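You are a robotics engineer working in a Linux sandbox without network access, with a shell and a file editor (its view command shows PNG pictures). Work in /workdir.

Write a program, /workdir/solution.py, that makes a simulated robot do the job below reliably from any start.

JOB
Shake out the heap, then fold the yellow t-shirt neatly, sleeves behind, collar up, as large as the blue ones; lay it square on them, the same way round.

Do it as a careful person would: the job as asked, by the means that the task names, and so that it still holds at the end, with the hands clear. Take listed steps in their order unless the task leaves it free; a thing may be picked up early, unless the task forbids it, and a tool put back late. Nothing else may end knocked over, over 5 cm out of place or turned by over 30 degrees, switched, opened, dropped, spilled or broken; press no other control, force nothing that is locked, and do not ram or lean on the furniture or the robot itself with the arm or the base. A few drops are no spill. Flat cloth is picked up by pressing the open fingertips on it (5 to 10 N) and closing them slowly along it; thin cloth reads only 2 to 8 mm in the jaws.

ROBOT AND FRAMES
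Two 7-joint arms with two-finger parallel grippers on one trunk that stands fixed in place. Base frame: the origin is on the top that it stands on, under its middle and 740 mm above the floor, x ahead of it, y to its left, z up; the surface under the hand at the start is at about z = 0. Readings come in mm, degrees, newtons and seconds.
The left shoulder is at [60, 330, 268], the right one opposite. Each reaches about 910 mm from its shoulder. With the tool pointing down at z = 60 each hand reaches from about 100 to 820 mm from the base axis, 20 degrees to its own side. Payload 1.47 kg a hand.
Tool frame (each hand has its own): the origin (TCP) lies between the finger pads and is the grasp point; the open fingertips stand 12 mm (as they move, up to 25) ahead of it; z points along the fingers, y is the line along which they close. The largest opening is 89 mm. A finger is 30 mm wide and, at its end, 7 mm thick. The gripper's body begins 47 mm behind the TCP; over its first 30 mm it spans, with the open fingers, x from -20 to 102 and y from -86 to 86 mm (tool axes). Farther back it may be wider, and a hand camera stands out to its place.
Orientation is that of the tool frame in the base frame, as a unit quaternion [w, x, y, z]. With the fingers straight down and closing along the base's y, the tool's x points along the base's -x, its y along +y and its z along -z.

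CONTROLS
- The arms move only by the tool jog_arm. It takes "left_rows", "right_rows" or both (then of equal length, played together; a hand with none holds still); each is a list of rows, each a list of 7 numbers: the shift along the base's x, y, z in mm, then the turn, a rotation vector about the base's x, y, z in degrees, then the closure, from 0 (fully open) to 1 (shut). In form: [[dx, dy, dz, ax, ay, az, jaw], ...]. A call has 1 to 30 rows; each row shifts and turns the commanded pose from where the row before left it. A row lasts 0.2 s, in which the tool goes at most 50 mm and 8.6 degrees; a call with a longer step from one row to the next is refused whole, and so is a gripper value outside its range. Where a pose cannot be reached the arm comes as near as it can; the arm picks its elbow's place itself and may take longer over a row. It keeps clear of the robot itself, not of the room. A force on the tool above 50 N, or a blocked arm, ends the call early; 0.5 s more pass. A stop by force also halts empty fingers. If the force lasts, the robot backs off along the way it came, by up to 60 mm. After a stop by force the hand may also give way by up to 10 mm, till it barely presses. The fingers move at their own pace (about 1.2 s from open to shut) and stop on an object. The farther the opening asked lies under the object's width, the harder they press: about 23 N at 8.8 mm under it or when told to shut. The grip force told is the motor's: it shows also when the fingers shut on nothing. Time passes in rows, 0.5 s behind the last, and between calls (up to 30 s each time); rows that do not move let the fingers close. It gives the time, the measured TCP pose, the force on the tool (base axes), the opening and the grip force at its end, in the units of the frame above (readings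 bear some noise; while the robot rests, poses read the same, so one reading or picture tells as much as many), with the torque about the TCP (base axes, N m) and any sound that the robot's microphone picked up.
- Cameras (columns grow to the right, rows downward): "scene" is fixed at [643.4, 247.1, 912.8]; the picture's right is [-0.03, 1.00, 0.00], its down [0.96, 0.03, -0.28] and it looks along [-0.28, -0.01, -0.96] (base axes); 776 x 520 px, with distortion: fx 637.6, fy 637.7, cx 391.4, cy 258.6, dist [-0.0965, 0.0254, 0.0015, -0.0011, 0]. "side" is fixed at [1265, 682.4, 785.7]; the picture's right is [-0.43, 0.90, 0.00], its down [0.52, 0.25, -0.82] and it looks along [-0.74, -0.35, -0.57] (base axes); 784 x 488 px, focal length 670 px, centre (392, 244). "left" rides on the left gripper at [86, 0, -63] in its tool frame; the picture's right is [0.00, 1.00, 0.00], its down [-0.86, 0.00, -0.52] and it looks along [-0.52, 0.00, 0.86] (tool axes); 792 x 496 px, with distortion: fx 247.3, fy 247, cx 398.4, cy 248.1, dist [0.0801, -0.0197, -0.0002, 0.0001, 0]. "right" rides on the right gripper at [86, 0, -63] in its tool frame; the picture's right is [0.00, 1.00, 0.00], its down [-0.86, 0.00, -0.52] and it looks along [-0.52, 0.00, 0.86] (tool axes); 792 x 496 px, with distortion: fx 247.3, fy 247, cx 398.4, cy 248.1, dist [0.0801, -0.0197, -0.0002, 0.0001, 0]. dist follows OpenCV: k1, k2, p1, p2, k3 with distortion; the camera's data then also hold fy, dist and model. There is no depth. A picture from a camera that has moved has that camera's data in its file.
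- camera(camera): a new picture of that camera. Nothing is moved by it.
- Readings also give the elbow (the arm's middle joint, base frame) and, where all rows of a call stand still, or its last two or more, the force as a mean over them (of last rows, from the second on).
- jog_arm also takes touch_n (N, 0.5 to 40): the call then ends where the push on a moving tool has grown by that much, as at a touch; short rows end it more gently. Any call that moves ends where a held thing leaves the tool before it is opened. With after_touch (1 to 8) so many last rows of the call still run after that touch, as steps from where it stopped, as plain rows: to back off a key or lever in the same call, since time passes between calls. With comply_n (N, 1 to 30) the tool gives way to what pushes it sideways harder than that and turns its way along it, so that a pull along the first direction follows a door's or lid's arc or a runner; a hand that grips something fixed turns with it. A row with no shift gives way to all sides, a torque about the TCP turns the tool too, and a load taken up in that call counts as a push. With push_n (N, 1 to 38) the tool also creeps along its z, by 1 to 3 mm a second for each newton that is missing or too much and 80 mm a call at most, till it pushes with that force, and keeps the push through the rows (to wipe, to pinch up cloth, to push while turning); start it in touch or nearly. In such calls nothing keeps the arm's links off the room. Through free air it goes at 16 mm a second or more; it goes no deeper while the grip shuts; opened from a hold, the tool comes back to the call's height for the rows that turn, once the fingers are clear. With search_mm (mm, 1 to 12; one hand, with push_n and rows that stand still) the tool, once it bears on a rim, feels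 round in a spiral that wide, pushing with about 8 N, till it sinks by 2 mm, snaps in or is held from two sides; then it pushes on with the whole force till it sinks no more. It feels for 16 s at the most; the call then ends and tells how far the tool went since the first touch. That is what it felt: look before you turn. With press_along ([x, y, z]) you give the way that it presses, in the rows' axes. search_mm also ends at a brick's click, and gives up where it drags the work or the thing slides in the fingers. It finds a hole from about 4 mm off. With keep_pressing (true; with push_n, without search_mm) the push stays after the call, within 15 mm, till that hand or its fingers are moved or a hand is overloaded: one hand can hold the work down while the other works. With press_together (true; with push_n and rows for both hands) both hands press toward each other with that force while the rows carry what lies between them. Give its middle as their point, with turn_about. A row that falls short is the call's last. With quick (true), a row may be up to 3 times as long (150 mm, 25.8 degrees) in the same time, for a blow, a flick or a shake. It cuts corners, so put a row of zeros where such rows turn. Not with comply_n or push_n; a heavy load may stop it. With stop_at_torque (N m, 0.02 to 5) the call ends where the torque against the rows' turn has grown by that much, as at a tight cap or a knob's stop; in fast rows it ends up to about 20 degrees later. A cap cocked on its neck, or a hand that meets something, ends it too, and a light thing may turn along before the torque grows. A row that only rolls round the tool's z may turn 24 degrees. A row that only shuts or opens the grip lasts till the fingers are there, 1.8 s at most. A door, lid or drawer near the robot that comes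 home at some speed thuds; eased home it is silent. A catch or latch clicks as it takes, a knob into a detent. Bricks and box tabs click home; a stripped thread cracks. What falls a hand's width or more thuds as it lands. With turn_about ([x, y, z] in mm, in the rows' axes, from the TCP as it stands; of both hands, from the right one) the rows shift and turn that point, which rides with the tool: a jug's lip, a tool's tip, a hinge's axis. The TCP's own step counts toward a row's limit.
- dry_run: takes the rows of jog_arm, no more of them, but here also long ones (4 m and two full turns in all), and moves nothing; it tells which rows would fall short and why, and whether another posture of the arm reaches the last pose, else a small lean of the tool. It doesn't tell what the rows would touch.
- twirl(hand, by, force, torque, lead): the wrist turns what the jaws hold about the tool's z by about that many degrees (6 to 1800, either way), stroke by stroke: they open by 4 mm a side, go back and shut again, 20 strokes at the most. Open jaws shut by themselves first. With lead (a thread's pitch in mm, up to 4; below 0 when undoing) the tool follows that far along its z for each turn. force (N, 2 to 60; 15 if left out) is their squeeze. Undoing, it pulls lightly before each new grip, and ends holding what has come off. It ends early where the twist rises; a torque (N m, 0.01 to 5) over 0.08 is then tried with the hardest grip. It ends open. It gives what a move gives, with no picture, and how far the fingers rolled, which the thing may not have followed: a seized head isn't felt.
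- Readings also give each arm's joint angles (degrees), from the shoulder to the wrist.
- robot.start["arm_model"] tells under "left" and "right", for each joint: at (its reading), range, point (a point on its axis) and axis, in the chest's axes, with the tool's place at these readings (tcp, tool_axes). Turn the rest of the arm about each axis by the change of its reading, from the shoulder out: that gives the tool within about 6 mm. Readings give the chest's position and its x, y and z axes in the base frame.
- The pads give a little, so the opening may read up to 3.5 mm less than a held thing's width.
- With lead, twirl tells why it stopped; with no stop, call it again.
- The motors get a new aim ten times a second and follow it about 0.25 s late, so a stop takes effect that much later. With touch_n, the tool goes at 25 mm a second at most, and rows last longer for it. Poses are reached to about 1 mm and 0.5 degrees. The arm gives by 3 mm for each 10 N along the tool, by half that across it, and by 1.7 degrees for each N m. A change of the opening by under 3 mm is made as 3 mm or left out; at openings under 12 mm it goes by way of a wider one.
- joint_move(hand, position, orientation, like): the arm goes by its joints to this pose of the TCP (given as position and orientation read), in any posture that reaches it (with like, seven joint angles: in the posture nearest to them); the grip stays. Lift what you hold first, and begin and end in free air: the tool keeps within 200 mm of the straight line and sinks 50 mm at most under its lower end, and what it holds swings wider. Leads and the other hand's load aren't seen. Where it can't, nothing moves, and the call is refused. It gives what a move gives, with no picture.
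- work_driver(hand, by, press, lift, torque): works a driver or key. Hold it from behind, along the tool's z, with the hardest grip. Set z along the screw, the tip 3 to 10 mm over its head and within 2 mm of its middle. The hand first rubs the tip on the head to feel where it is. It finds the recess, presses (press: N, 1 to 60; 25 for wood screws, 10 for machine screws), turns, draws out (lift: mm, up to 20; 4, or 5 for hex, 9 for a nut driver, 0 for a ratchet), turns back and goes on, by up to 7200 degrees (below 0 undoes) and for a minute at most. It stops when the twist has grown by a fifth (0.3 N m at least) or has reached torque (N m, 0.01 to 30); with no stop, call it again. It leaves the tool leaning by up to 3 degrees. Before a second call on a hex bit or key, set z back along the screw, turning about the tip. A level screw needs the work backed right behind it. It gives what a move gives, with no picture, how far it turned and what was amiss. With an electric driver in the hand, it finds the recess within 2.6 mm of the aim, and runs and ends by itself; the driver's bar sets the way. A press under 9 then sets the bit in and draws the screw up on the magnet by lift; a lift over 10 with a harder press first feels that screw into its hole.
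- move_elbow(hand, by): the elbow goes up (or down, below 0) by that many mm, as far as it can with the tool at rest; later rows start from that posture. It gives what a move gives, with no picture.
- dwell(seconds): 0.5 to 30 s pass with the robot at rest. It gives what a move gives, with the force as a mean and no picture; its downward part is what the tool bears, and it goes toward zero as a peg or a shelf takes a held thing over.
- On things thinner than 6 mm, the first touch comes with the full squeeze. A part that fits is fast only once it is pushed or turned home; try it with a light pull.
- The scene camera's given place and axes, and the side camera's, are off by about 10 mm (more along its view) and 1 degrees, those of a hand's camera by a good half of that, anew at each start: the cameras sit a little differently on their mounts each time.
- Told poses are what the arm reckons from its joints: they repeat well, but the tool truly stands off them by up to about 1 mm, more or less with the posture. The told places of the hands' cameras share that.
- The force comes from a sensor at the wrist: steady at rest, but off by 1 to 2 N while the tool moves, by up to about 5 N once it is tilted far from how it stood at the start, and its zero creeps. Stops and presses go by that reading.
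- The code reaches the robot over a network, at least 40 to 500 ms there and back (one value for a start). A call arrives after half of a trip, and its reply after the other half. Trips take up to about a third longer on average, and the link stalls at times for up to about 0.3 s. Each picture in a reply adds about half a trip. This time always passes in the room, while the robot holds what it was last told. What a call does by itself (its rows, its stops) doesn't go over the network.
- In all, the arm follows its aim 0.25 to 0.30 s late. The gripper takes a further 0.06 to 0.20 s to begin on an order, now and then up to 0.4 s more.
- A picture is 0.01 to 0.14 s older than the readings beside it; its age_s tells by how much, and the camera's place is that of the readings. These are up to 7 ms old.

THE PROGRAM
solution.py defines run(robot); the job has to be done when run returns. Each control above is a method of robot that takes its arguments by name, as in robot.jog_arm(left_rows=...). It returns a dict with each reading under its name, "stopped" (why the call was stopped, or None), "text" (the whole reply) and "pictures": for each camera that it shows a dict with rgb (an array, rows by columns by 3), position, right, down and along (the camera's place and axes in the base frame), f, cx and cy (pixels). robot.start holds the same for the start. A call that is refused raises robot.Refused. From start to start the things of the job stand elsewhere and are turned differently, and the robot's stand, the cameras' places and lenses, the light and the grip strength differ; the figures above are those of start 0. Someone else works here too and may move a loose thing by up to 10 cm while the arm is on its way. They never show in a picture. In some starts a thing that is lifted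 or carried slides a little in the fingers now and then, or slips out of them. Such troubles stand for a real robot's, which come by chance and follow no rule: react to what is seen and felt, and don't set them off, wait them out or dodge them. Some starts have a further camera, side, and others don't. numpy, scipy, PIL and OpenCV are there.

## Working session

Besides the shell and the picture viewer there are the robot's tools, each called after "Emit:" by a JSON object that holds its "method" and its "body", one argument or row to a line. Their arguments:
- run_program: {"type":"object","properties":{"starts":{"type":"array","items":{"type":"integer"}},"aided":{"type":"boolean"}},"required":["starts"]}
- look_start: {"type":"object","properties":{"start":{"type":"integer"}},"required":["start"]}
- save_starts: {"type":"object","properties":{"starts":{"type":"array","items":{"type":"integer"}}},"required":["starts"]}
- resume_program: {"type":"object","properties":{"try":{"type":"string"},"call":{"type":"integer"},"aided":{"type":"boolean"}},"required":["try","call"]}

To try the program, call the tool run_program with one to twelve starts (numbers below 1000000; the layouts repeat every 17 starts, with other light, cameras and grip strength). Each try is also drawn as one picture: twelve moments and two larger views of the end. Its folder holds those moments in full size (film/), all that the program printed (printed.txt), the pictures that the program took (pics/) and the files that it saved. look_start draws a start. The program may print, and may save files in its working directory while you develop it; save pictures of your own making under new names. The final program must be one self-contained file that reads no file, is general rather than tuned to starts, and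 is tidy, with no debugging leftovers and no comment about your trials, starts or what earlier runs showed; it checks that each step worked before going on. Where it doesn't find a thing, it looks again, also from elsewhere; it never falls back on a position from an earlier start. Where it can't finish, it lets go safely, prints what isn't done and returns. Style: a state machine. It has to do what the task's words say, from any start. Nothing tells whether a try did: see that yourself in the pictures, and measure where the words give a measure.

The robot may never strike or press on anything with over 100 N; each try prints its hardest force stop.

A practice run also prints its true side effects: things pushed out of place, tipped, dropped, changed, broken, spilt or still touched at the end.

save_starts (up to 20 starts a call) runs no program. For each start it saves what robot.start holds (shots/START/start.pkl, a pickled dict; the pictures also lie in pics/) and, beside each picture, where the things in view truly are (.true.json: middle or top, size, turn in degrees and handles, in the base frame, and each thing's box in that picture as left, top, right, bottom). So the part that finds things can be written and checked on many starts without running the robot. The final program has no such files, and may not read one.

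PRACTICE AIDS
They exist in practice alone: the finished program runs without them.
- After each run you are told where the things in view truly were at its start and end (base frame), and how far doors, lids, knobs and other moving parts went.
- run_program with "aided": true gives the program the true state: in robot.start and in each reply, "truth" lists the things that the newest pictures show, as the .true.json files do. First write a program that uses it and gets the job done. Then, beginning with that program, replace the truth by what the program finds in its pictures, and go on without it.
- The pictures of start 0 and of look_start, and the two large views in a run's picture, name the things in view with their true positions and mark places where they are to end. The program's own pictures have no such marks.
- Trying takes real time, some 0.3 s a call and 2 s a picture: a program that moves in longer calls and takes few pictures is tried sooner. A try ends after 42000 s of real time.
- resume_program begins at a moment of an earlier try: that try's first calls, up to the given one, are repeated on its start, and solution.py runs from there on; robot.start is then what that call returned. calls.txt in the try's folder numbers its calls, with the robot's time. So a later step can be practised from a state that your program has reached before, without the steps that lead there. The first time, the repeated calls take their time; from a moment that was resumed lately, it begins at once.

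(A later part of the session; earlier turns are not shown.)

```bash
cd /workdir; cat src/c_body.py src/d_sight.py
```

```text
# ---------------------------------------------------------------- the controls

WIDEST = 89.0


def fingertip(opening):
    """How far the fingertips stand ahead of the TCP at this opening."""
    return np.sqrt(55.0 ** 2 - (opening / 2 - 8.2) ** 2) - 29.7


class Body:
    """The robot's controls with its newest readings."""

    def __init__(self, robot):
        self.robot, self.now = robot, robot.start
        chest = np.array(robot.start["chest position"], float)
        self.arms = {hand: Arm(robot.start["arm_model"][hand], chest, hand == "left") for hand in HANDS}
        self.opening = {hand: WIDEST for hand in HANDS}

    def call(self, control, **arguments):
        self.now = getattr(self.robot, control)(**arguments)
        return self.now

    def look(self, camera):
        return View(self.robot.camera(camera=camera)["pictures"][camera])

    def pose(self, hand):
        w, x, y, z = self.now[hand + "_orientation"]
        return np.array(self.now[hand + "_position"], float), Rotation.from_quat([x, y, z, w]).as_matrix()

    def posture(self, hand):
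        return np.radians(self.now[hand + "_joint angles"])

    def spheres(self, hand):
        return self.arms[hand].spheres(self.posture(hand)[None])[0]

    def width(self, hand):
        return self.now[hand + "_width"]

    def swing(self, hand, goal, splits=3):
        """Go straight by the joints to a posture, in pieces that keep the tool near a straight line."""
        start = self.posture(hand)
        if np.abs(goal - start).max() < 0.02:
            return
        steps = np.linspace(0, 1, 13)[:, None]
        path, frames = self.arms[hand].pose(start + steps * (goal - start))
        direct = (segment_distance(path, path[0], path[-1]).max() < 150
                  and path[:, 2].min() > min(path[0, 2], path[-1, 2]) - 35)
        if direct or not splits:
            x, y, z, w = Rotation.from_matrix(frames[-1]).as_quat()
            try:
                reply = self.call("joint_move", hand=hand, position=path[-1].tolist(),
                                  orientation=[float(w), float(x), float(y), float(z)],
                                  like=np.degrees(goal).tolist())
            except self.robot.Refused as refusal:
                if not splits:
                    raise Trouble(f"the {hand} arm may not go there: {refusal}")
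            else:
                if reply["stopped"]:
                    raise Trouble(f"the {hand} arm was stopped: {reply['stopped']}")
                return
        self.swing(hand, (start + goal) / 2, splits - 1)
        self.swing(hand, goal, splits - 1)


class Rows:
    """Rows for one hand or both, built from poses and then played."""

    def __init__(self, body, hands):
        self.body = body
        self.poses = {hand: body.pose(hand) for hand in hands}
        self.opening = {hand: body.opening[hand] for hand in hands}
        self.rows = {hand: [] for hand in hands}

    def to(self, poses, speed=240.0, opening=None, least=1):
        """Go to the poses at a speed in mm/s, the jaws going evenly to an opening."""
        shifts = {hand: poses[hand][0] - self.poses[hand][0] for hand in poses}
        turns = {hand: np.degrees(turn_between(self.poses[hand][1], poses[hand][1])) for hand in poses}
        count = max(least, *(int(np.ceil(max(norm(shifts[hand]) * 5 / speed, norm(turns[hand]) / max(8.2, speed / 30))))
                             for hand in poses))
        for hand in poses:
            goal = self.opening[hand] if opening is None else opening
            for gap in np.linspace(self.opening[hand], goal, count + 1)[1:]:
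                self.rows[hand].append(np.r_[shifts[hand] / count, turns[hand] / count, 1 - gap / WIDEST])
            self.poses[hand], self.opening[hand] = poses[hand], goal
        return self

    def by(self, shift, speed=240.0, opening=None, least=1):
        return self.to({hand: (p + shift, frame) for hand, (p, frame) in self.poses.items()}, speed, opening, least)

    def rest(self, count):
        return self.by(np.zeros(3), least=count)

    def play(self, **options):
        rows = {hand: np.array(rows) for hand, rows in self.rows.items()}
        for first in range(0, len(next(iter(rows.values()))), 30):
            part = {hand: rows[hand][first:first + 30] for hand in rows}
            if any(norm(r[:, :3]).max() > 49.9 or norm(r[:, 3:6]).max() > 8.5 for r in part.values()):
                options["quick"] = True
            reply = self.body.call("jog_arm", **{hand + "_rows": part[hand].tolist() for hand in part}, **options)
            for hand in part:
                reached = part[hand][-1, 6] == part[hand][0, 6] or not reply["stopped"]
                self.body.opening[hand] = (1 - part[hand][-1, 6]) * WIDEST if reached else self.body.width(hand)
            if reply["stopped"] and "touch_n" not in options:
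                raise Trouble(f"the move was stopped: {reply['stopped']}")
            if reply["stopped"]:
                return


# ---------------------------------------------------------------- seeing

CAMERA_PLACE = np.array([86.0, 0.0, -63.0])
CAMERA_AXES = np.array([[0, 1, 0], [-0.857, 0, -0.515], [-0.515, 0, 0.857]])
FINGER_SPHERES = np.array([(0, side * y, z, r) for side in (-1, 1)
                           for y, z, r in ((49, 3, 15), (50, -14, 17), (54, -32, 21), (72, -48, 24))]
                          + [(0, 0, -85, 44)], float)
POLE_SPHERES = np.array([(*(np.array(a) + t * np.subtract(b, a)), radius + 8) for a, b, radius in POLE
                         for t in np.linspace(0, 1, int(norm(np.subtract(b, a)) / radius) + 2)])


def tints(rgb, blur=0.8):
    """Warmth (yellow against blue), redness (red against green) and brightness of each pixel."""
    smooth = cv2.GaussianBlur(rgb.astype(np.float32), (0, 0), blur) + 3
    red, green, blue = np.moveaxis(np.log(smooth), -1, 0)
    return (red + green) / 2 - blue, red - green, smooth.mean(2)


def yellowness(rgb):
    """Above 0 on the yellow shirt."""
    warmth, redness, brightness = tints(rgb)
    least = 0.54 - 0.14 * np.clip((35 - brightness) / 20, 0, 1)
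    return np.minimum(warmth - least, np.minimum(redness + 0.05, 0.3 + 0.2 * warmth - redness) * 3)


def blueness(rgb):
    """Above 0 on the blue shirts."""
    warmth, redness, _ = tints(rgb, 1.2)
    return np.minimum(-0.09 - warmth, -0.1 - redness)


def grey_warmth(warmth, redness, brightness):
    """The warmth of grey things in a picture: the colder of its two peaks, grey and wood."""
    usable = (brightness > 45) & (brightness < 235) & (redness > -0.2)
    counts, edges = np.histogram(warmth[usable], bins=120, range=(-0.4, 0.8))
    counts, levels = np.sqrt(ndi.gaussian_filter1d(counts.astype(float), 2.5)), (edges[1:] + edges[:-1]) / 2
    wood = ndi.maximum_filter1d(np.r_[counts[27:], np.zeros(27)], 11)
    score = (counts + 0.05 * counts.max()) * (wood + 0.25 * counts.max()) * np.exp(-((levels - 0.04) / 0.3) ** 2)
    return levels[score.argmax()]


def find_room(views, bases):
    """Fit the table's outline to the wood in the views; the walls are where no veined floor shows beyond it."""
    step = 6
    line = np.arange(-1410, 1411, step)
    cells = np.stack([*np.meshgrid(line, line, indexing="ij"), np.zeros((len(line),) * 2)], -1)
    wood, plain, veins = np.zeros((3,) + cells.shape[:2], np.float32)
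    for view in views:
        warmth, redness, brightness = tints(view.rgb, 1.2)
        warmth = warmth - grey_warmth(warmth, redness, brightness)
        telling = (brightness > 35) & (warmth > -0.2) & (warmth < 0.8) & (redness > -0.25)
        votes = np.where(telling, np.where(warmth > 0.135, 1, -1), 0).astype(np.float32)
        shade = np.log(view.rgb.mean(2, dtype=np.float32) + 5)
        grain = np.abs(cv2.GaussianBlur(shade, (0, 0), 1.5) - cv2.GaussianBlur(shade, (0, 0), 4))
        grain = cv2.medianBlur(np.clip(grain * 3000, 0, 255).astype(np.uint8), 31).astype(np.float32)
        pixels = view.project(cells)
        votes = cv2.remap(votes, pixels, None, cv2.INTER_NEAREST) * (norm(cells - view.position) < 3 * view.position[2])
        wood += votes > 0
        plain += votes < 0
        veins += (votes < 0) * cv2.remap(grain, pixels, None, cv2.INTER_NEAREST)
    score = np.where(wood > 0, 1, np.where(plain > 0, -0.6, 0)).astype(np.float32)
    fits = []
    for angle in np.arange(180.0):
        turned = cv2.warpAffine(score, cv2.getRotationMatrix2D((len(line) // 2,) * 2, -angle, 1), score.shape)
        inside = cv2.boxFilter(turned, -1, (int(TABLE_DEPTH / step), int(TABLE_LENGTH / step)),
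                               normalize=False, borderType=cv2.BORDER_CONSTANT)
        for base in bases:
            inside[np.abs(line - base @ heading(angle)) > TABLE_LENGTH / 2 - 30] = -1e8
            inside[:, np.abs(line - base @ heading(angle + 90)) > TABLE_DEPTH / 2 - 30] = -1e8
        i, j = np.unravel_index(inside.argmax(), inside.shape)
        fits.append((inside[i, j], angle, line[i], line[j]))
    _, angle, middle_u, middle_v = max(fits)
    u, v = cells @ heading(angle) - middle_u, cells @ heading(angle + 90) - middle_v
    known = (plain > 0) & (wood == 0)

    def floor_share(beyond, beside):
        strip = known & (beyond > 30) & (beyond < 300) & beside
        return (veins[strip] > 25 * plain[strip]).sum() / (50 + strip.sum())

    side = np.sign(sum(s * (floor_share(s * u - TABLE_LENGTH / 2, np.abs(v) < 300)
                            - floor_share(s * v - TABLE_DEPTH / 2, np.abs(u) < TABLE_LENGTH / 2)) for s in (1, -1))) or 1
    return Room(angle - 180 * (side < 0), side * middle_u + TABLE_LENGTH / 2, side * middle_v + TABLE_DEPTH / 2)


def unhidden(eye, points, spheres):
    """Whether each point can be seen from the eye past the spheres (x, y, z, radius). Eyes may be many."""
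    rays = points - eye[..., None, :]
    length = norm(rays)[..., None]
    centres = spheres[..., :3] - eye[..., None, :]
    along = rays @ np.swapaxes(centres, -1, -2) / length
    nearest = np.clip(along, 0, length)
    squares = (centres ** 2).sum(-1)[..., None, :] - 2 * along * nearest + nearest ** 2
    return (squares > spheres[..., None, :, 3] ** 2).all(-1)


def with_radii(centres, radii):
    return np.concatenate([centres, np.broadcast_to(radii[:, None], centres.shape[:-1] + (1,))], -1)


def own_blinds(centres, position, frame):
    """The spheres of an arm that can stand before its own hand camera."""
    fingers = position[..., None, :] + FINGER_SPHERES[:, :3] @ np.swapaxes(frame, -1, -2)
    return np.concatenate([with_radii(centres[..., :WRIST, :], RADII[:WRIST] + 10),
                           with_radii(fingers, FINGER_SPHERES[:, 3])], -2)


class Chart:
    """A level square as seen from above, put together from views, the most trusted first."""

    def __init__(self, centre, half, views, room, height=4.0, step=2.0):
        self.step, self.height = step, height
        self.origin = at_height(centre, height) - [half, half, 0]
        line = np.arange(int(2 * half / step) // 5 * 5) * step
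        self.cells = self.origin + np.stack([*np.meshgrid(line, line), np.zeros((len(line),) * 2)], -1)
        self.source = np.full(self.cells.shape[:2], -1)
        self.layers = []
        coarse = self.cells[2::5, 2::5]
        for index, view in enumerate(views):
            pixels = view.project(self.cells)
            clear = unhidden(view.position, coarse.reshape(-1, 3), view.blinds).reshape(coarse.shape[:2])
            if view.position[2] > SHELF_HEIGHT:
                for level in (SHELF_HEIGHT, min(SHELF_HEIGHT + 200, view.position[2])):
                    crossing = coarse + (view.position - coarse) * level / view.position[2]
                    clear &= crossing @ room.axes[1] < room.wall - SHELF_DEPTH - 15
            seen = np.kron(clear, np.ones((5, 5), bool))
            seen &= ((pixels > 2) & (pixels < np.array(view.rgb.shape[1::-1]) - 3)).all(-1)
            self.source[seen & (self.source < 0)] = index
            self.layers.append((view, pixels, seen))

    def each(self, measure):
        """A measure of the pictures on the chart, view by view, with what each view sees."""
        return [(cv2.remap(measure(view.rgb), pixels, None, cv2.INTER_LINEAR), seen)
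                for view, pixels, seen in self.layers]

    def merged(self, measure, unknown=-1):
        layers = self.each(measure)
        merged = np.full_like(layers[0][0], unknown)
        for index, (values, _) in enumerate(layers):
            merged[self.source == index] = values[self.source == index]
        return merged

    def index(self, points):
        return (np.asarray(points)[..., :2] - self.origin[:2]) / self.step

    def place(self, indices):
        indices = np.asarray(indices, float)
        return self.origin + np.concatenate([indices * self.step, 0 * indices[..., :1]], -1)

    def at(self, values, points):
        column, row = np.moveaxis(self.index(points), -1, 0)
        return ndi.map_coordinates(values, [np.ravel(row), np.ravel(column)], order=1, mode="nearest").reshape(row.shape)


def largest_patch(mask):
    labels, count = ndi.label(ndi.binary_opening(mask, iterations=1))
    if not count:
        return np.zeros_like(mask)
    return ndi.binary_fill_holes(labels == np.bincount(labels.ravel())[1:].argmax() + 1)


class Pile:
    """The blue shirts: middle, the direction of their collars, width and length, height."""

    def __init__(self, centre, up, size, height):
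        self.centre, self.up, self.size, self.height = at_height(centre, 0), up, np.array(size, float), height
        self.side = np.cross(up, UP)

    def outside(self, points):
        d = np.abs(np.stack([(points - self.centre) @ self.side, (points - self.centre) @ self.up], -1)) - self.size / 2
        return norm(np.maximum(d, 0)) + np.minimum(d.max(-1), 0)


class Outline:
    """The yellow shirt's outline on a chart."""

    def __init__(self, chart, mask):
        self.chart, self.mask = chart, mask
        self.area = mask.sum() * chart.step ** 2
        self.depth = (ndi.distance_transform_edt(mask) - ndi.distance_transform_edt(~mask)) * chart.step
        self.points = chart.cells[::4, ::4][mask[::4, ::4]]
        self.centre = self.points.mean(0)
        contour = max(cv2.findContours(mask.astype(np.uint8), cv2.RETR_EXTERNAL, cv2.CHAIN_APPROX_NONE)[0], key=len)
        self.rim = chart.place(contour[:, 0])

    def inside(self, points):
        """How far inside the outline the points lie."""
        return self.chart.at(self.depth, points)

    def inward(self, point, radius=55):
        """The direction in which the cloth lies from a point of the rim."""
        return unit(self.points[norm(self.points - at_height(point, self.chart.height)) < radius].mean(0)
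                    - at_height(point, self.chart.height))
```

```bash
cd /workdir; cat src/e_moves.py
```

```text
# ---------------------------------------------------------------- handling the cloth

PINCH_OPENING, PINCH_FORCE = 42.0, 7.0
HOVER, LOW = 130.0, 34.0


class Reach:
    """A coarse table of how hard it is for a hand to be at a place, with its best lean."""
    LEVELS = np.array([25, 160, 300, 440, 580, 720])
    LINE = np.arange(-950, 951, 50.0)

    def __init__(self, planner, hand):
        arm = planner.arms[hand]
        self.base = arm.base
        cells = np.stack(np.meshgrid(self.LINE, self.LINE, self.LEVELS, indexing="ij"), -1)
        near = (norm(cells[..., :2]) < 960) & (planner.room.on_table(cells + arm.base) > -330)
        away = cells[near]
        costs = []
        for extra in (0, 25, -25):
            radius, z = norm(away[:, :2]), away[:, 2]
            lean = np.maximum(np.clip((z - 200) * 0.22, 0, 75) * np.clip((radius - 220) / 250, 0, 1),
                              np.clip((np.hypot(radius, 0.5 * z) - 660) * 0.27, 0, 70)) + extra
            lean = np.where(z < 100, np.clip(lean, -30, 30), np.minimum(lean, 90))
            q, miss = arm.postures(away + arm.base, tool_down(bearing(away), lean, bearing(away)), planner.rng, 0)
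            costs.append(planner.strain(hand, q, miss, planner.columns[other(hand)])
                         + (lean / np.where(z < 100, 25, 70)) ** 2)
        self.costs = np.full(near.shape, 40.0)
        self.costs[near] = np.minimum(np.min(costs, 0), 40)

    def cost(self, points):
        x, y, z = np.moveaxis(points - self.base, -1, 0)
        index = [(x - self.LINE[0]) / 50, (y - self.LINE[0]) / 50, np.interp(z, self.LEVELS, range(len(self.LEVELS)))]
        return ndi.map_coordinates(self.costs, np.reshape(index, (3, -1)), order=1, mode="nearest").reshape(x.shape)


class Grip:
    """Where to pinch: a point, the bearing along which the jaws close, and by how much that may differ."""

    def __init__(self, point, closing, play=25.0, height=6.0, opening=PINCH_OPENING):
        self.point, self.closing, self.play = at_height(point, height), float(closing), play
        self.opening = opening

    def keys(self, yaw):
        tcp = self.point + UP * (fingertip(self.opening) + 3)
        return [Key(tcp + UP * (HOVER - 30), yaw, 12, 35, self.play + 10), Key(tcp, yaw, 0, 30, self.play)]


class Handler:
    """Looks at the cloth, pinches it, carries it and lets it go."""

    def __init__(self, body, room):
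        self.body, self.room = body, room
        self.planner = Planner(body.arms, room)
        self.rng = self.planner.rng
        self.reach = {hand: Reach(self.planner, hand) for hand in HANDS}

    # ---- going about with empty hands

    def travel(self, goals, floor=HOVER):
        """Bring empty hands to these postures, one after the other; where they block each other, one steps aside."""
        body, planner = self.body, self.planner

        def orders():
            yield list(goals.items())
            yield list(goals.items())[::-1]
            for hand in HANDS * 2:
                busy = np.linspace(body.posture(other(hand)), goals[other(hand)], 5)
                refuge = self.aside(hand, busy, False)
                if refuge is not None:
                    yield [(hand, refuge), (other(hand), goals[other(hand)]), (hand, goals[hand])]

        for order in orders():
            stands = {hand: body.posture(hand) for hand in HANDS}
            routes = []
            for hand, goal in order:
                others = body.arms[other(hand)].spheres(stands[other(hand)][None])[0]
                clear = planner.clearance(hand, goal[None], others)[0] > 8
                route = planner.route(hand, stands[hand], goal, others, floor) if clear else None
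                if route is None:
                    break
                routes.append((hand, route))
                stands[hand] = goal
            else:
                for hand, route in routes:
                    for posture in route:
                        body.swing(hand, posture)
                return
        raise Trouble("no free way for the arms")

    def aside(self, hand, postures, carrying=True):
        """A posture for an idle hand, clear of the other arm in these postures and of what hangs from it; or None."""
        arm, now = self.body.arms[hand], self.body.posture(hand)
        around = self.rng.uniform(-150, 150, 250)
        places = arm.base + heading(around) * self.rng.uniform(220, 500, (250, 1)) + UP * self.rng.uniform(190, 330, (250, 1))
        q, miss = arm.postures(places, tool_down(around + self.rng.uniform(-60, 60, 250)), self.rng, 0.3)
        q, miss = np.r_[now[None], q], np.r_[0, miss]
        busy = self.body.arms[other(hand)].spheres(np.r_[postures, (postures[1:] + postures[:-1]) / 2])[:, 4:]
        cloth = np.array([at_height(p, z) for p in busy[:, -1] for z in np.arange(0, p[2], 130)])
        centres = arm.spheres(q)[:, 4:]
        gap = sphere_gaps(centres, RADII[4:], busy.reshape(-1, 3), np.tile(RADII[4:], len(busy))).min(1)
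        brush = sphere_gaps(centres, RADII[4:], cloth, 0).min(1) if carrying else np.inf
        strain = self.planner.strain(hand, q, miss)
        cost = strain + (np.maximum(70 - gap, 0) / 20) ** 2 + (np.maximum(150 - brush, 0) / 50) ** 2 + self.effort(now, q)
        cost[0] -= 1
        best = cost.argmin()
        return q[best] if gap[best] > 20 and strain[best] < 10 else None

    @staticmethod
    def effort(start, goals):
        """How far the postures are from the start; swinging the whole arm round counts most, above all past the pole."""
        past_pole = (goals[..., 0] + 0.7 * goals[..., 2] > 1.85) != (start[0] + 0.7 * start[2] > 1.85)
        return 0.5 * np.abs(goals - start).max(-1) + 0.8 * (goals[..., 0] - start[0]) ** 2 + 4 * past_pole

    def lookout(self, hand, points, weights, others, watcher=None):
        """A posture in which the hand's camera sees the most of the points, from as steeply above as can be."""
        arm, count = self.body.arms[hand], 260
        middle = np.average(points, 0, weights + 1e-6)
        size = np.clip(norm(points - middle).max(), 170, 330)
        eyes = middle + self.rng.normal(size=(count, 3)) * [130, 130, 0]
        eyes += (arm.base - middle) * self.rng.uniform(0, 0.7, (count, 1)) ** 2
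        eyes[:, 2] = size * self.rng.uniform(1.15, 1.9, count).clip(260 / size, 600 / size)
        level = tool_down(bearing(eyes - arm.base) + self.rng.uniform(-130, 130, count))
        aim = unit(middle + self.rng.normal(size=(count, 3)) * [40, 40, 0] - eyes)
        pivot = np.cross(level @ unit([-0.33, 0, 0.94]), aim)
        frames = spin(unit(pivot) * np.arcsin(norm(pivot))[:, None]) @ level
        places = eyes - frames @ CAMERA_PLACE
        q, miss = arm.postures(places, frames, self.rng, 0.3)
        centres = arm.spheres(q)
        local = (points - eyes[:, None]) @ frames @ CAMERA_AXES.T
        seen = (np.abs(local[..., 0]) < 1.35 * local[..., 2]) & (np.abs(local[..., 1]) < 0.9 * local[..., 2])
        seen &= unhidden(eyes, points, own_blinds(centres, places, frames))
        seen &= unhidden(eyes, points, POLE_SPHERES if others is None else np.r_[POLE_SPHERES, with_radii(others, RADII + 12)])
        steep = unit(eyes[:, None] - points)[..., 2]
        cost = (self.planner.strain(hand, q, miss, others) + 0.5 * self.effort(self.body.posture(hand), q)
                + 12 * np.average(1 - seen * steep ** 1.5, 1, weights + 1e-6) + 30 * (places[:, 2] < 200))
        if watcher is not None:
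            eye, watched = watcher
            cost += 25 * (~unhidden(np.tile(eye, (count, 1)), watched, with_radii(centres, RADII + 20))).mean(1)
        best = cost.argmin()
        return cost[best], q[best], eyes[best], seen[best]

    def view(self, camera):
        """A new picture, with the spheres that may hide things in it."""
        view = self.body.look(camera)
        view.blinds = np.concatenate([POLE_SPHERES] + [
            own_blinds(self.body.spheres(hand), *self.body.pose(hand)) if hand == camera
            else with_radii(self.body.spheres(hand), RADII + 14) for hand in HANDS])
        return view

    def survey(self, points):
        """Views of the points from both hands and from the scene camera, the best first."""
        points = points[self.rng.permutation(len(points))[:90]]
        ones = np.ones(len(points))
        found = {hand: self.lookout(hand, points, ones, None) for hand in HANDS}
        first = min(HANDS, key=lambda hand: found[hand][0])
        _, posture, eye, seen = found[first]
        others = self.body.arms[first].spheres(posture[None])[0]
        second = self.lookout(other(first), points, ones + 5 * ~seen, others, (eye, points))[1]
        self.travel({other(first): second, first: posture})
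        return [self.view(camera) for camera in (first, other(first), "scene")]

    # ---- pinching and carrying

    def plan(self, keys):
        """Courses along the keys of one hand or both, or None."""
        for order in (list(keys), list(keys)[::-1]):
            courses, others = {}, self.planner.columns[other(order[0])]
            for hand in order:
                courses[hand] = self.planner.shape(hand, keys[hand], others=others)
                if not courses[hand].ok:
                    break
                others = self.body.arms[hand].spheres(courses[hand].postures)
            else:
                if len(courses) == 1:
                    courses[hand].idle = self.aside(other(hand), courses[hand].postures)
                if len(courses) == 2 or courses[hand].idle is not None:
                    return courses
            if len(courses) == 1:
                return None
        return None

    @staticmethod
    def poses(courses, index):
        return {hand: course.pose(index) for hand, course in courses.items()}

    def pinch(self, courses, opening=PINCH_OPENING):
        """Go to the courses' first key, come down to the second and pinch the cloth up."""
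        goals = {hand: course.postures[0] for hand, course in courses.items()}
        if len(courses) == 1:
            (hand, course), = courses.items()
            goals = {other(hand): course.idle, **goals}
        self.travel(goals)
        down = self.poses(courses, 1)
        near = {hand: (p + 35 * UP, frame) for hand, (p, frame) in down.items()}
        Rows(self.body, courses).to(near, 150, opening, 4).to(down, 90).play()
        (Rows(self.body, courses).rest(3).by(0.6 * UP, opening=0.0, least=6)
         .play(push_n=PINCH_FORCE, press_along=[0, 0, -1]))

    def holding(self, hands):
        return all(1.0 < self.body.width(hand) < 30 for hand in hands)

    def lay_options(self, grips, span, hang, footprint, sides=(1, -1), liking=None):
        """Keys for lifting the cloth by its grips, shaking it and laying it out by drawing it along, the best first.
        The footprint's points are given as (behind the grips, to the first grip's side)."""
        room = self.room
        u, v, angle = np.meshgrid(np.arange(room.end - TABLE_LENGTH, room.end, 35.0),
                                  np.arange(room.wall - TABLE_DEPTH, room.wall, 35.0), np.arange(0, 360, 15.0))
        ends = u.reshape(-1, 1) * room.axes[0] + v.reshape(-1, 1) * room.axes[1]
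        ahead = heading(angle.ravel())
        keep = (self.free(ends) > 20) & (self.free(ends - 0.8 * hang * ahead) > -40)
        ends, ahead = ends[keep], ahead[keep]
        offsets = [0.0] if len(grips) == 1 else [span / 2, -span / 2]
        options = []
        for side in sides[:len(grips)]:
            across = side * np.cross(UP, ahead)
            spread = ends[:, None] - footprint[:, :1] * ahead[:, None] + footprint[:, 1:] * across[:, None]
            room_cost = (np.maximum(30 - self.free(spread), 0) ** 2).mean(1) / 60
            starts = ends - (hang + 40) * ahead
            for offset in offsets:
                room_cost += np.maximum(70 - self.free(starts + offset * across, False), 0) ** 2 / 600
            if liking is not None:
                room_cost += liking(ends, ahead, across)
            for hands in [(hand, other(hand))[:len(grips)] for hand in HANDS]:
                cost = room_cost + sum(self.reach[hand].cost(grip.point + 25 * UP) for hand, grip in zip(hands, grips))
                for share in (1.0, 0.75):
                    top = share * (hang + 50)
                    path = np.stack([starts + t * (ends - starts) + UP * (top + t * (LOW - top))
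                                     for t in (0, 0.3, 0.65, 1)], 1)
                    total = cost + 4 * (share < 1)
                    for hand, offset in zip(hands, offsets):
                        total = total + self.reach[hand].cost(path + offset * across[:, None]).max(1)
                    if len(grips) == 2:
                        leftward = across * (1 if hands[0] == "left" else -1)
                        total += (np.maximum(np.abs(bearing(leftward * [1, 1, 0]) % 360 - 90), 45) - 45) ** 2 / 900
                    for i in np.argsort(total)[:60]:
                        options.append((total[i], hands, path[i], ahead[i], across[i]))
        tried = []
        for cost, hands, path, ahead, across in sorted(options, key=lambda option: option[0]):
            if cost > 45:
                return
            if any(h == hands and norm(p - path).max() < 80 and a @ across > 0 for h, p, a in tried):
                continue
            tried.append((hands, path, across))
            yield cost, self.lay_keys(dict(zip(hands, grips)), dict(zip(hands, offsets)), path, ahead, across), ahead

    def lay_keys(self, grips, offsets, path, ahead, across):
        hands = list(grips)
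        middle = np.mean([grip.point for grip in grips.values()], 0)
        turn = 0.0
        if len(hands) == 2:
            first = grips[hands[0]].point - grips[hands[1]].point
            flip = 1 if hands[0] == "left" else -1
            turn = wrap(bearing(flip * across) - 90) - wrap(bearing(flip * first) - 90)
        keys = {}
        for hand in hands:
            grip, base = grips[hand], self.body.arms[hand].base
            end = path[-1] + offsets[hand] * across
            outward = bearing(grip.point - base)
            last_outward = outward + wrap(bearing(end - base) - outward)
            yaw = outward + wrap(2 * (grip.closing + 90 - outward)) / 2
            if len(hands) == 2:
                last_yaw = yaw + turn + wrap(2 * (bearing(across) - yaw - turn)) / 2
            else:
                last_yaw = last_outward + wrap(2 * (bearing(across) - last_outward)) / 2
            if abs((yaw - outward + last_yaw - last_outward) / 2) > 95:
                half = 180 * np.sign(yaw - outward + last_yaw - last_outward)
                yaw, last_yaw = yaw - half, last_yaw - half
            swing = 35 if len(hands) == 2 else 70
            rise = []
            for t, z in ((0.1, 0.3), (0.55, 0.8)):
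                arm = spin(np.radians(t * turn) * UP) @ (grip.point - middle)
                arm = unit(arm) * (norm(arm) + t * t * (abs(offsets[hand]) - norm(arm)))
                place = at_height(middle + t * (path[0] - middle) + arm, z * path[0, 2])
                rise.append(Key(place, yaw + t * (last_yaw - yaw), 80 * z, 70 * z, swing + 15))
            down = [Key(p + offsets[hand] * across, last_yaw, roll, pitch, swing)
                    for p, roll, pitch in zip(path, (85, 75, 55, 35), (65, 55, 45, 35))]
            keys[hand] = grip.keys(yaw) + rise + down + [Key(at_height(end + 25 * ahead, HOVER), last_yaw, 40, 40, swing)]
        return keys

    def free(self, points, edges=True):
        """How far the points lie from all that the cloth should not lie on."""
        gaps = [self.room.from_walls(points), self.room.pile.outside(points),
                segment_distance(points * [1, 1, 0], (10, 0, 0), (-60, 0, 0)) - 55]
        gaps += [norm((points - arm.base)[..., :2]) - 70 for arm in self.body.arms.values()]
        return np.minimum.reduce(gaps + [self.room.on_table(points) + 15] * edges)

    def let_go(self, courses, opening=50.0):
        """Open where the hands are and leave by the courses' last key."""
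        (Rows(self.body, courses).by(1.5 * UP, opening=opening, least=3).by(1.0 * UP, least=2)
         .to(self.poses(courses, -1), 200).by(20 * UP, opening=WIDEST, least=2).play())
```

```bash
cd /workdir; cat dev/cloth.py
```

```text
"""local two-layer t-shirt simulator (small-step PBD), mm and s"""
import sys; sys.path.insert(0,'/workdir/dev')
import numpy as np, cv2
from scipy.spatial import Delaunay
from jit import jit
EX=(1,0,0,0); EY=(0,1,0,0); EZ=(0,0,1,0); EW=(0,0,0,1); XY=(1,1,0,0); XYZ=(1,1,1,0)
nrm=lambda v:np.linalg.norm(v,axis=-1)
HEM,PIT,CUFF,TIP,SHO,HPS=[np.array(p,float) for p in((170,0),(170,268),(206,260),(262,340),(149,427),(54,473))]
def neckline(front,n=40):
    a=np.linspace(0,np.pi/2,n); return np.c_[54*np.cos(a),473-(58 if front else 13)*np.sin(a)]
def resample(P,h):
    P=np.array(P,float); s=np.r_[0,np.cumsum(nrm(np.diff(P,axis=0)))]; t=np.linspace(0,s[-1],max(int(round(s[-1]/h)),1)+1)
    return np.c_[np.interp(t,s,P[:,0]),np.interp(t,s,P[:,1])][:-1]
def outline(front,h):
    parts=[([(0,0),HEM],0),([HEM,PIT],1),([PIT,CUFF],1),([CUFF,TIP],0),([TIP,SHO],1),([SHO,HPS],1),(neckline(front),0)]
    P=[];S=[];last=0
    for p,seam in parts:
        r=resample(p,h); P+=list(r); S+=[seam or last]+[seam]*(len(r)-1); last=seam
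    P=np.array(P); S=np.array(S,bool); c=neckline(front)[-1:]*[0,1]
    return np.r_[P,c,P[:0:-1]*[-1,1]],np.r_[S,False,S[:0:-1]]
def make_mesh(h,seed=0):
    rng=np.random.default_rng(seed); uv=[]; side=[]; T=[]; ids={}
    for front in(1,0):
        B,S=outline(front,h); poly=B.astype('f4')
        dist=lambda P:np.array([cv2.pointPolygonTest(poly,(float(a),float(b)),True) for a,b in P])
        g=np.array([(x+(j%2)*h/2,y) for j,y in enumerate(np.arange(-300,800,h*.866)) for x in np.arange(-550,550,h)])
        a=rng.uniform(0,1); g=(g-[0,240])@np.array([[np.cos(a),np.sin(a)],[-np.sin(a),np.cos(a)]])+[0,240]; g=g[dist(g)>.55*h]; g+=rng.normal(size=g.shape)*.1*h
        P=np.r_[B,g]
        for it in range(4):
            t=Delaunay(P).simplices; t=t[dist(P[t].mean(1))>.08*h]
            if it<3:
                s=np.zeros_like(P); c=np.zeros(len(P))
                for k in range(3): np.add.at(s,t[:,k],P[t].mean(1)); np.add.at(c,t[:,k],1)
                P[len(B):]=(s/np.maximum(c,1)[:,None])[len(B):]
        d1,d2=P[t[:,1]]-P[t[:,0]],P[t[:,2]]-P[t[:,0]]; flip=((d1[:,0]*d2[:,1]-d1[:,1]*d2[:,0])>0)!=bool(front); t[flip]=t[flip][:,::-1]
        m=[]
        for i,p in enumerate(P):
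            seam=i<len(B) and S[i]; key=tuple(np.round(p,2)) if seam else (front,i,0)
            if key not in ids: ids[key]=len(uv); uv.append(p); side.append(0 if seam else 2*front-1)
            m.append(ids[key])
        T.append(np.c_[np.array(m)[t],np.full(len(t),front)])
    return np.array(uv),np.array(side),np.concatenate(T)

@jit
def bend(x:'V',acc:'V',bi:'I',bk:'V',nb:'i',n:'i'):
    for i in range(n):
        acc[i]=0.
    for j in range(nb):
        e=j*4
        a=bi[e]
        b=bi[e+1]
        c=bi[e+2]
        d=bi[e+3]
        k=bk[j]
        f=x[a]*X(k)+x[b]*Y(k)+x[c]*Z(k)+x[d]*W(k)
        acc[a]-=f*X(k)
        acc[b]-=f*Y(k)
        acc[c]-=f*Z(k)
        acc[d]-=f*W(k)
@jit
def normals(x:'V',tri:'I',nt:'i',vn:'V',n:'i'):
    for i in range(n):
        vn[i]=0.
    for j in range(nt):
        e=j*4
        a=tri[e]
        b=tri[e+1]
        c=tri[e+2]
        f=cross(x[b]-x[a],x[c]-x[a])
        vn[a]+=f
        vn[b]+=f
        vn[c]+=f
    for i in range(n):
        f=vn[i]
        vn[i]=f*rsqrt(dot(f,f)+1e-6)
@jit
def broad(x:'V',n:'i',tri:'I',nt:'i',head:'I',nxt:'I',cell:'I',cand:'I',start:'I',old:'I',oldstart:'I',tmp:'I',cnt:'I',r:'f',lo:'f',inv:'f'):
    for i in range(n):
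        p=floor(min(max((x[i]-lo)*inv,0.),62.))
        h=int(X(p)+Y(p)*64.+Z(p)*4096.)
        cell[i]=h
        nxt[i]=head[h]
        head[h]=i
        cnt[i]=0
    for t in range(nt):
        e=t*4
        a=tri[e]
        b=tri[e+1]
        c=tri[e+2]
        xa=x[a]
        e1=x[b]-xa
        e2=x[c]-xa
        p=floor(min(max((min(min(xa,x[b]),x[c])-r-lo)*inv,0.),62.))
        q=floor(min(max((max(max(xa,x[b]),x[c])+r-lo)*inv,0.),62.))
        nn=cross(e1,e2)
        a2=dot(nn,nn)+1e-4
        g1=cross(e2,nn)/a2
        g2=cross(nn,e1)/a2
        nn=nn*rsqrt(a2)
        m1=-r*sqrt(dot(g1,g1))*.8
        m2=-r*sqrt(dot(g2,g2))*.8
        m0=1.+r*sqrt(dot(g1+g2,g1+g2))*.8
        x0=int(X(p))
        x1=int(X(q))+1
        for kz in range(int(Z(p)),int(Z(q))+1):
            for ky in range(int(Y(p)),int(Y(q))+1):
                h=(kz<<12)+(ky<<6)
                for kx in range(h+x0,h+x1):
                    i=head[kx]
                    while i>=0:
                        d=x[i]-xa
                        u=dot(d,g1)
                        v=dot(d,g2)
                        if max(max(abs(dot(d,nn))-r,(m1-u)),max(m2-v,u+v-m0))<0.:
                            if i!=a and i!=b and i!=c and cnt[i]<64:
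                                tmp[(i<<6)+cnt[i]]=t
                                cnt[i]+=1
                        i=nxt[i]
    m=0
    for i in range(n):
        head[cell[i]]=-1
        start[i]=m
        h=oldstart[i]
        b=oldstart[i+1]
        for kx in range(cnt[i]):
            t=tmp[(i<<6)+kx]
            c=0
            while h<b and old[h*2]<t:
                h+=1
            if h<b and old[h*2]==t:
                c=old[h*2+1]
            cand[m*2]=t
            cand[m*2+1]=c
            m+=1
    start[n]=m
    return m
@jit
def narrow(x:'V',w:'F',n:'i',tri:'I',nt:'i',tg:'V',cand:'I',start:'I',ci:'I',cd:'V',r:'f',ghost:'I'):
    for t in range(nt):
        e=t*4
        xa=x[tri[e]]
        e1=x[tri[e+1]]-xa
        e2=x[tri[e+2]]-xa
        nn=cross(e1,e2)
        a2=1./(dot(nn,nn)+1e-4)
        tg[e]=xa
        tg[e+1]=cross(e2,nn)*a2
        tg[e+2]=cross(nn,e1)*a2
        tg[e+3]=nn*sqrt(a2)
    m=0
    for i in range(n):
        p=x[i]
        for k in range(start[i],start[i+1]):
            e=cand[k*2]*4
            d=p-tg[e]
            u=dot(d,tg[e+1])
            v=dot(d,tg[e+2])
            s=1.-u-v
            lo=min(min(u,v),s)
            if lo<-.2:
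                cand[k*2+1]=0
                continue
            nn=tg[e+3]
            h=dot(d,nn)
            g=cand[k*2+1]
            if g==0 or abs(h)>r or lo<0.:
                g=1
                if h<0.:
                    g=-1
                if lo<-.06:
                    cand[k*2+1]=0
                else:
                    cand[k*2+1]=g
            if abs(h)<r and m<29990:
                a=tri[e]
                b=tri[e+1]
                c=tri[e+2]
                if ghost[i]>0 and ghost[a]+ghost[b]+ghost[c]>0:
                    cand[k*2+1]=0
                    continue
                nn=nn*float(g)
                if lo<0.:
                    u=max(u,0.)
                    v=max(v,0.)
                    s=max(s,0.)
                    lo=1./(u+v+s)
                    u*=lo
                    v*=lo
                    s*=lo
                    d=p-x[a]*s-x[b]*u-x[c]*v
                    h=dot(d,d)
                    if h>r*r:
                        continue
                    nn=d*rsqrt(h+1e-4)
                h=w[i]+w[a]*s*s+w[b]*u*u+w[c]*v*v
                if h>.15:
                    e=m*4
                    ci[e]=i
                    ci[e+1]=a
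                    ci[e+2]=b
                    ci[e+3]=c
                    cd[m*2]=nn
                    cd[m*2+1]=s*EX+u*EY+v*EZ+EW/h
                    m+=1
    return m
@jit
def steps(x:'V',p:'V',v:'V',acc:'V',vn:'V',w:'F',n:'i',ei:'I',ed:'V',ne:'i',ci:'I',cd:'V',nc:'i',pin:'I',pv:'V',npin:'i',count:'i',dt:'f',th:'f',mu:'f',mug:'f',drag:'f',damp:'f',soft:'f',box:'V',nbox:'i',visc:'f'):
    for it in range(count):
        for i in range(n):
            u=v[i]
            nn=vn[i]
            h=dot(u,nn)
            u=u*(1.-damp*dt)+(acc[i]*w[i]-9810.*EZ-nn*h*(abs(h)*drag+1.))*dt
            p[i]=x[i]
            x[i]+=u*dt
        for j in range(npin):
            i=pin[j]
            x[i]=p[i]+pv[j]*dt
        for j in range(ne):
            a=ei[j*2]
            b=ei[j*2+1]
            k=ed[j]
            d=x[b]-x[a]
            h=1.-X(k)*rsqrt(dot(d,d)+1e-6)
            d=d*max(h,h*soft)+(d-p[b]+p[a])*visc
            x[a]+=d*Y(k)
            x[b]-=d*Z(k)
        for j in range(nc):
            e=j*4
            i=ci[e]
            a=ci[e+1]
            b=ci[e+2]
            c=ci[e+3]
            nn=cd[j*2]
            k=cd[j*2+1]
            d=x[i]-x[a]*X(k)-x[b]*Y(k)-x[c]*Z(k)
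            h=th-dot(d,nn)
            if h>0.:
                d=d-p[i]+p[a]*X(k)+p[b]*Y(k)+p[c]*Z(k)
                u=dot(d,nn)
                h=min(h,max(-u,0.)+.12)
                d=d-nn*u
                d=(nn*h-d*min(1.,mu*h*rsqrt(dot(d,d)+1e-12)))*W(k)
                x[i]+=d*w[i]
                x[a]-=d*(w[a]*X(k))
                x[b]-=d*(w[b]*Y(k))
                x[c]-=d*(w[c]*Z(k))
        for i in range(n):
            u=x[i]
            h=th*.5-Z(u)
            if h>0.:
                d=(u-p[i])*XY
                u=u+EZ*h-d*min(1.,mug*h*rsqrt(dot(d,d)+1e-12))
            for j in range(nbox):
                e=j*5
                k=box[e+4]
                d=u-box[e]
                d=dot(d,box[e+1])*EX+dot(d,box[e+2])*EY+dot(d,box[e+3])*EZ
                d=(d-min(max(d,-k),k))*XYZ
                h=dot(d,d)
                if h<W(k)*W(k) and h>0. and w[i]>0.:
                    nn=(X(d)*box[e+1]+Y(d)*box[e+2]+Z(d)*box[e+3])*rsqrt(h)
                    h=min(W(k)-sqrt(h),1.)
                    d=u-p[i]
                    d=d-nn*dot(d,nn)
                    u=u+nn*h-d*min(1.,mug*h*rsqrt(dot(d,d)+1e-12))
            x[i]=u
            v[i]=(u-p[i])/dt
@jit
def untangle(x:'V',w:'F',n:'i',tri:'I',tg:'V',cand:'I',start:'I',nb:'I',nbs:'I',ghost:'I',push:'V',hold:'i'):
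    m=0
    for i in range(n):
        push[i]=0.
        if ghost[i]>0:
            ghost[i]-=1
    for i in range(n):
        p=x[i]
        for k in range(start[i],start[i+1]):
            e=cand[k*2]*4
            nn=tg[e+3]
            h=dot(p-tg[e],nn)
            for q in range(nbs[i],nbs[i+1]):
                j=nb[q*3]
                ee=x[j]-p
                g=dot(ee,nn)
                if h*(h+g)<0.:
                    f=-h/g
                    d=p+ee*f-tg[e]
                    u=dot(d,tg[e+1])
                    v=dot(d,tg[e+2])
                    if min(min(u,v),1.-u-v)>0.:
                        a=tri[e]
                        b=tri[e+1]
                        c=tri[e+2]
                        if j!=a and j!=b and j!=c:
                            m+=1
                            ghost[i]=hold
                            ghost[j]=hold
                            ghost[a]=hold
                            ghost[b]=hold
                            ghost[c]=hold
                            gr=0.
                            for o in range(q*3+1,q*3+3):
                                if nb[o]>=0:
                                    mm=cross(ee,x[nb[o]]-p)
                                    r=cross(nn,mm)
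                                    r=r*rsqrt(dot(r,r)+1e-6)
                                    if dot(cross(ee,r),mm)<0.:
                                        r=-r
                                    gr+=r-nn*(2.*dot(ee,r)/g)
                            gr=gr*rsqrt(dot(gr,gr)+1.)
                            push[i]+=gr*(1.-f)
                            push[j]+=gr*f
                            push[a]-=gr*(1.-u-v)
                            push[b]-=gr*u
                            push[c]-=gr*v
    return m
@jit
def nudge(x:'V',w:'F',push:'V',n:'i',k:'f'):
    for i in range(n):
        d=push[i]
        x[i]+=d*(k*min(w[i],1.)*rsqrt(max(dot(d,d),1.)))
@jit
def moved(x:'V',x0:'V',v:'V',n:'i',out:'F'):
    m=0.
    s=0.
    c=0.
    for i in range(n):
        c+=x[i]-x0[i]
    c=c/float(n)
    for i in range(n):
        d=x[i]-x0[i]-c
        m=max(m,dot(d,d))
        s+=dot(v[i],v[i])
    out[0]=sqrt(m)
    out[1]=sqrt(s/float(n))

class Cloth:
    def __init__(s,h=20.,seed=0,ell=13.,mu=.5,mug=.45,th=2.4,dt=.0015,soft=.25,damp=.6,visc=.02,hold=0,icm=.4):
        s.h,s.seed,s.ell,s.mu,s.mug,s.th,s.dt,s.soft,s.damp,s.visc=h,seed,ell,mu,mug,th,dt,soft,damp,visc
        s.uv,s.side,T=make_mesh(h,seed); n=s.n=len(s.uv); s.tri=np.ascontiguousarray(T,'i4'); t=T[:,:3]; uv=s.uv
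        d1,d2=uv[t[:,1]]-uv[t[:,0]],uv[t[:,2]]-uv[t[:,0]]; A=np.abs(d1[:,0]*d2[:,1]-d1[:,1]*d2[:,0])/2
        m=np.bincount(t.ravel(),np.repeat(A/3,3)); m0=m.mean(); s.w0=(m0/np.maximum(m,.6*m0)).astype('f4')
        E={}
        for j,(a,b,c) in enumerate(t):
            for p,q,o in((a,b,c),(b,c,a),(c,a,b)): E.setdefault((min(p,q),max(p,q)),[]).append((o,j))
        s.E=E; e=np.array(list(E))[np.random.default_rng(0).permutation(len(E))]; s.ei=np.ascontiguousarray(e,'i4'); s.rest=nrm(uv[e[:,0]]-uv[e[:,1]])
        def cot(a,b,c): u,v=uv[b]-uv[a],uv[c]-uv[a]; return u@v/abs(u[0]*v[1]-u[1]*v[0])
        bi=[];bk=[]
        for (a,b),o in E.items():
            if len(o)==2 and T[o[0][1],3]==T[o[1][1],3]:
                (c,j),(d,k)=o; c1,c2,c3,c4=cot(a,b,c),cot(a,b,d),cot(b,a,c),cot(b,a,d)
                bi.append((a,b,c,d)); bk.append(np.array([c3+c4,c1+c2,-c1-c3,-c2-c4])*np.sqrt(1/(A[j]+A[k])/m0))
        o=np.random.default_rng(0).permutation(len(bi)); s.bi=np.array(bi,'i4')[o]; s.bk1=np.array(bk)[o]; s.set_ell(ell)
        V=lambda k:np.zeros((k,4),'f4'); I=lambda k:np.zeros(k,'i4')
        s.x,s.p,s.v,s.acc,s.vn,s.x0=[V(n) for _ in range(6)]; s.tg=V(4*len(t)); s.ci=I(120000); s.cd=V(60000); s.ed=V(len(e))
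        s.head=I(64**3)-1; s.nxt,s.cell,s.cnt=I(n),I(n),I(n); s.tmp=I(64*n); s.cand=[I(128*n),I(128*n)]; s.start=[I(n+1),I(n+1)]
        nb=sorted((p,q,o[0][0],o[1][0] if len(o)>1 else -1) for (a,b),o in E.items() for p,q in((a,b),(b,a))); nb=np.array(nb,'i4')
        s.nb=nb[:,1:].copy(); s.nbs=np.searchsorted(nb[:,0],np.arange(n+1)).astype('i4'); s.ghost=I(n); s.push=V(n); s.tick=0; s.cross=0; s.hold=hold; s.icm=icm
        s.box=V(5*12); s.nbox=0; s.pins={}; s.out=np.zeros(2,'f4'); s.flat(); s.speed=0.; s.uv4=V(n); s.uv4[:,:2]=uv
        near=lambda p:int(nrm(uv-p).argmin())
        s.marks={'H1':near(HEM),'H2':near(HEM*[-1,1]),'S1':near(TIP*[-1,1]),'S2':near(TIP),'A1':near(SHO*[-1,1]),'A2':near(SHO),'N':near([0,460])}
    def set_ell(s,ell): s.ell=ell; s.bk=(s.bk1*np.sqrt(9810*ell**3)).astype('f4')
    def flat(s,origin=(0,0),angle=0,face=1):
        a=np.radians(angle); s.set(np.c_[((s.uv-[0,236])*[face,1])@np.array([[np.cos(a),np.sin(a)],[-np.sin(a),np.cos(a)]])+origin,s.th*(1+.55*face*s.side)])
    def set(s,x):
        s.x[:,:3]=x; s.v[:]=0; s.start[0][:]=0; s.start[1][:]=0; s.x0[:]=1e4; s.x0[0]=0; s.pins={}; s.weights(); s.speed=0.
    def weights(s):
        s.w=s.w0.copy(); s.pin=np.concatenate([np.zeros(0,int)]+[p[0] for p in s.pins.values()]).astype('i4'); s.w[s.pin]=0
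        a,b=s.w[s.ei[:,0]],s.w[s.ei[:,1]]; s.ed[:,0]=s.rest; s.ed[:,1]=a/np.maximum(a+b,1e-6); s.ed[:,2]=b/np.maximum(a+b,1e-6); s.pv=np.zeros((len(s.pin),4),'f4')
    def boxes(s,boxes):
        """(centre, axes as rows, half sizes, radius)"""
        s.nbox=len(boxes)
        for k,(c,R,half,r) in enumerate(boxes): s.box[5*k,:3]=c; s.box[5*k+1:5*k+4,:3]=R; s.box[5*k+4]=[*half,r]
    def layers(s,p):
        """triangles over a point, top first: (z, triangle, weights)"""
        t=s.tri[:,:3]; P=s.x[t,:2]-np.asarray(p)[:2]; c=P[:,[1,2,0],0]*P[:,[2,0,1],1]-P[:,[1,2,0],1]*P[:,[2,0,1],0]; w=c/(c.sum(1)[:,None]+1e-9)
        j=np.flatnonzero((w>=0).all(1)); z=(s.x[t[j],2]*w[j]).sum(1); o=np.argsort(-z); return z[o],j[o],w[j][o]
    def grab(s,name,tip,R,opening=42.,depth=60.,squeeze=.35):
        """pin what lies between the fingers; tip is the middle between the fingertips, R the tool frame"""
        across=R[:,0]*[1,1,0]; across/=nrm(across); along=np.cross(across,[0,0,-1.]); got=set()
        for a in(-9,0,9):
            for b in np.array((-.27,0,.27))*opening:
                q=tip+a*across+b*along; z,j,w=s.layers(q)
                for zz,jj,ww in zip(z,j,w):
                    if zz>tip[2]-depth and zz<tip[2]+70: got.add(int(s.tri[jj,ww.argmax()]))
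        for p in s.pins.values(): got-=set(p[0].tolist())
        if not got: return 0
        i=np.array(sorted(got)); x=s.x[i,:3].astype(float); b=(x-tip)@along; reach=max(np.abs(b).max(),8)
        x1=x-(1-squeeze)*b[:,None]*along; x1[:,2]+=(1-squeeze)*(reach-np.abs(b))*.9
        s.pins[name]=[i,(x-tip)@R,(x1-tip)@R,0.]; s.weights(); return len(i)
    def drop(s,name):
        if s.pins.pop(name,None): s.weights()
    def advance(s,T,poses=None):
        """poses: name -> (tip, frame, squeeze 0..1) at the end of T"""
        k=4; rounds=max(int(round(T/s.dt/k)),1); dt=T/rounds/k; nt=len(s.tri); n=s.n
        if s.pins:
            goal=np.concatenate([poses[h][0]+(p[1]+poses[h][2]*(p[2]-p[1]))@poses[h][1].T for h,p in s.pins.items()]); s.pv[:,:3]=(goal-s.x[s.pin,:3])/T
        for it in range(rounds):
            moved(s.x,s.x0,s.v,n,s.out); s.speed=float(s.out[1])
            if s.out[0]>4:
                s.cand.reverse(); s.start.reverse(); s.x0[:]=s.x
                s.ncand=broad(s.x,n,s.tri,nt,s.head,s.nxt,s.cell,s.cand[0],s.start[0],s.cand[1],s.start[1],s.tmp,s.cnt,8.,s.x.min(0)-1,1/18.); s.nbroad=getattr(s,'nbroad',0)+1
            s.nc=narrow(s.x,s.w,n,s.tri,nt,s.tg,s.cand[0],s.start[0],s.ci,s.cd,s.th+min(1+s.speed*.012,3.5),s.ghost)
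            s.tick+=1
            if s.tick%4==0: s.cross=untangle(s.x,s.w,n,s.tri,s.tg,s.cand[0],s.start[0],s.nb,s.nbs,s.ghost,s.push,s.hold)
            if s.cross: nudge(s.x,s.w,s.push,n,s.icm)
            if it%4==0: normals(s.x,s.tri,nt,s.vn,n)
            for half in range(2):
                bend(s.x,s.acc,s.bi,s.bk,len(s.bi),n)
                steps(s.x,s.p,s.v,s.acc,s.vn,s.w,n,s.ei,s.ed,len(s.ei),s.ci,s.cd,s.nc,s.pin,s.pv,len(s.pin),k//2,dt,s.th,s.mu,s.mug,.003,s.damp,s.soft,s.box,s.nbox,s.visc)
    def settle(s,most=1.5):
        for _ in range(int(most/.06)):
            s.advance(.06,{h:p[4] for h,p in s.pins.items()} if s.pins else None)
            if s.speed<3: break
    def at(s,name): return s.x[s.marks[name],:3].astype(float)
```

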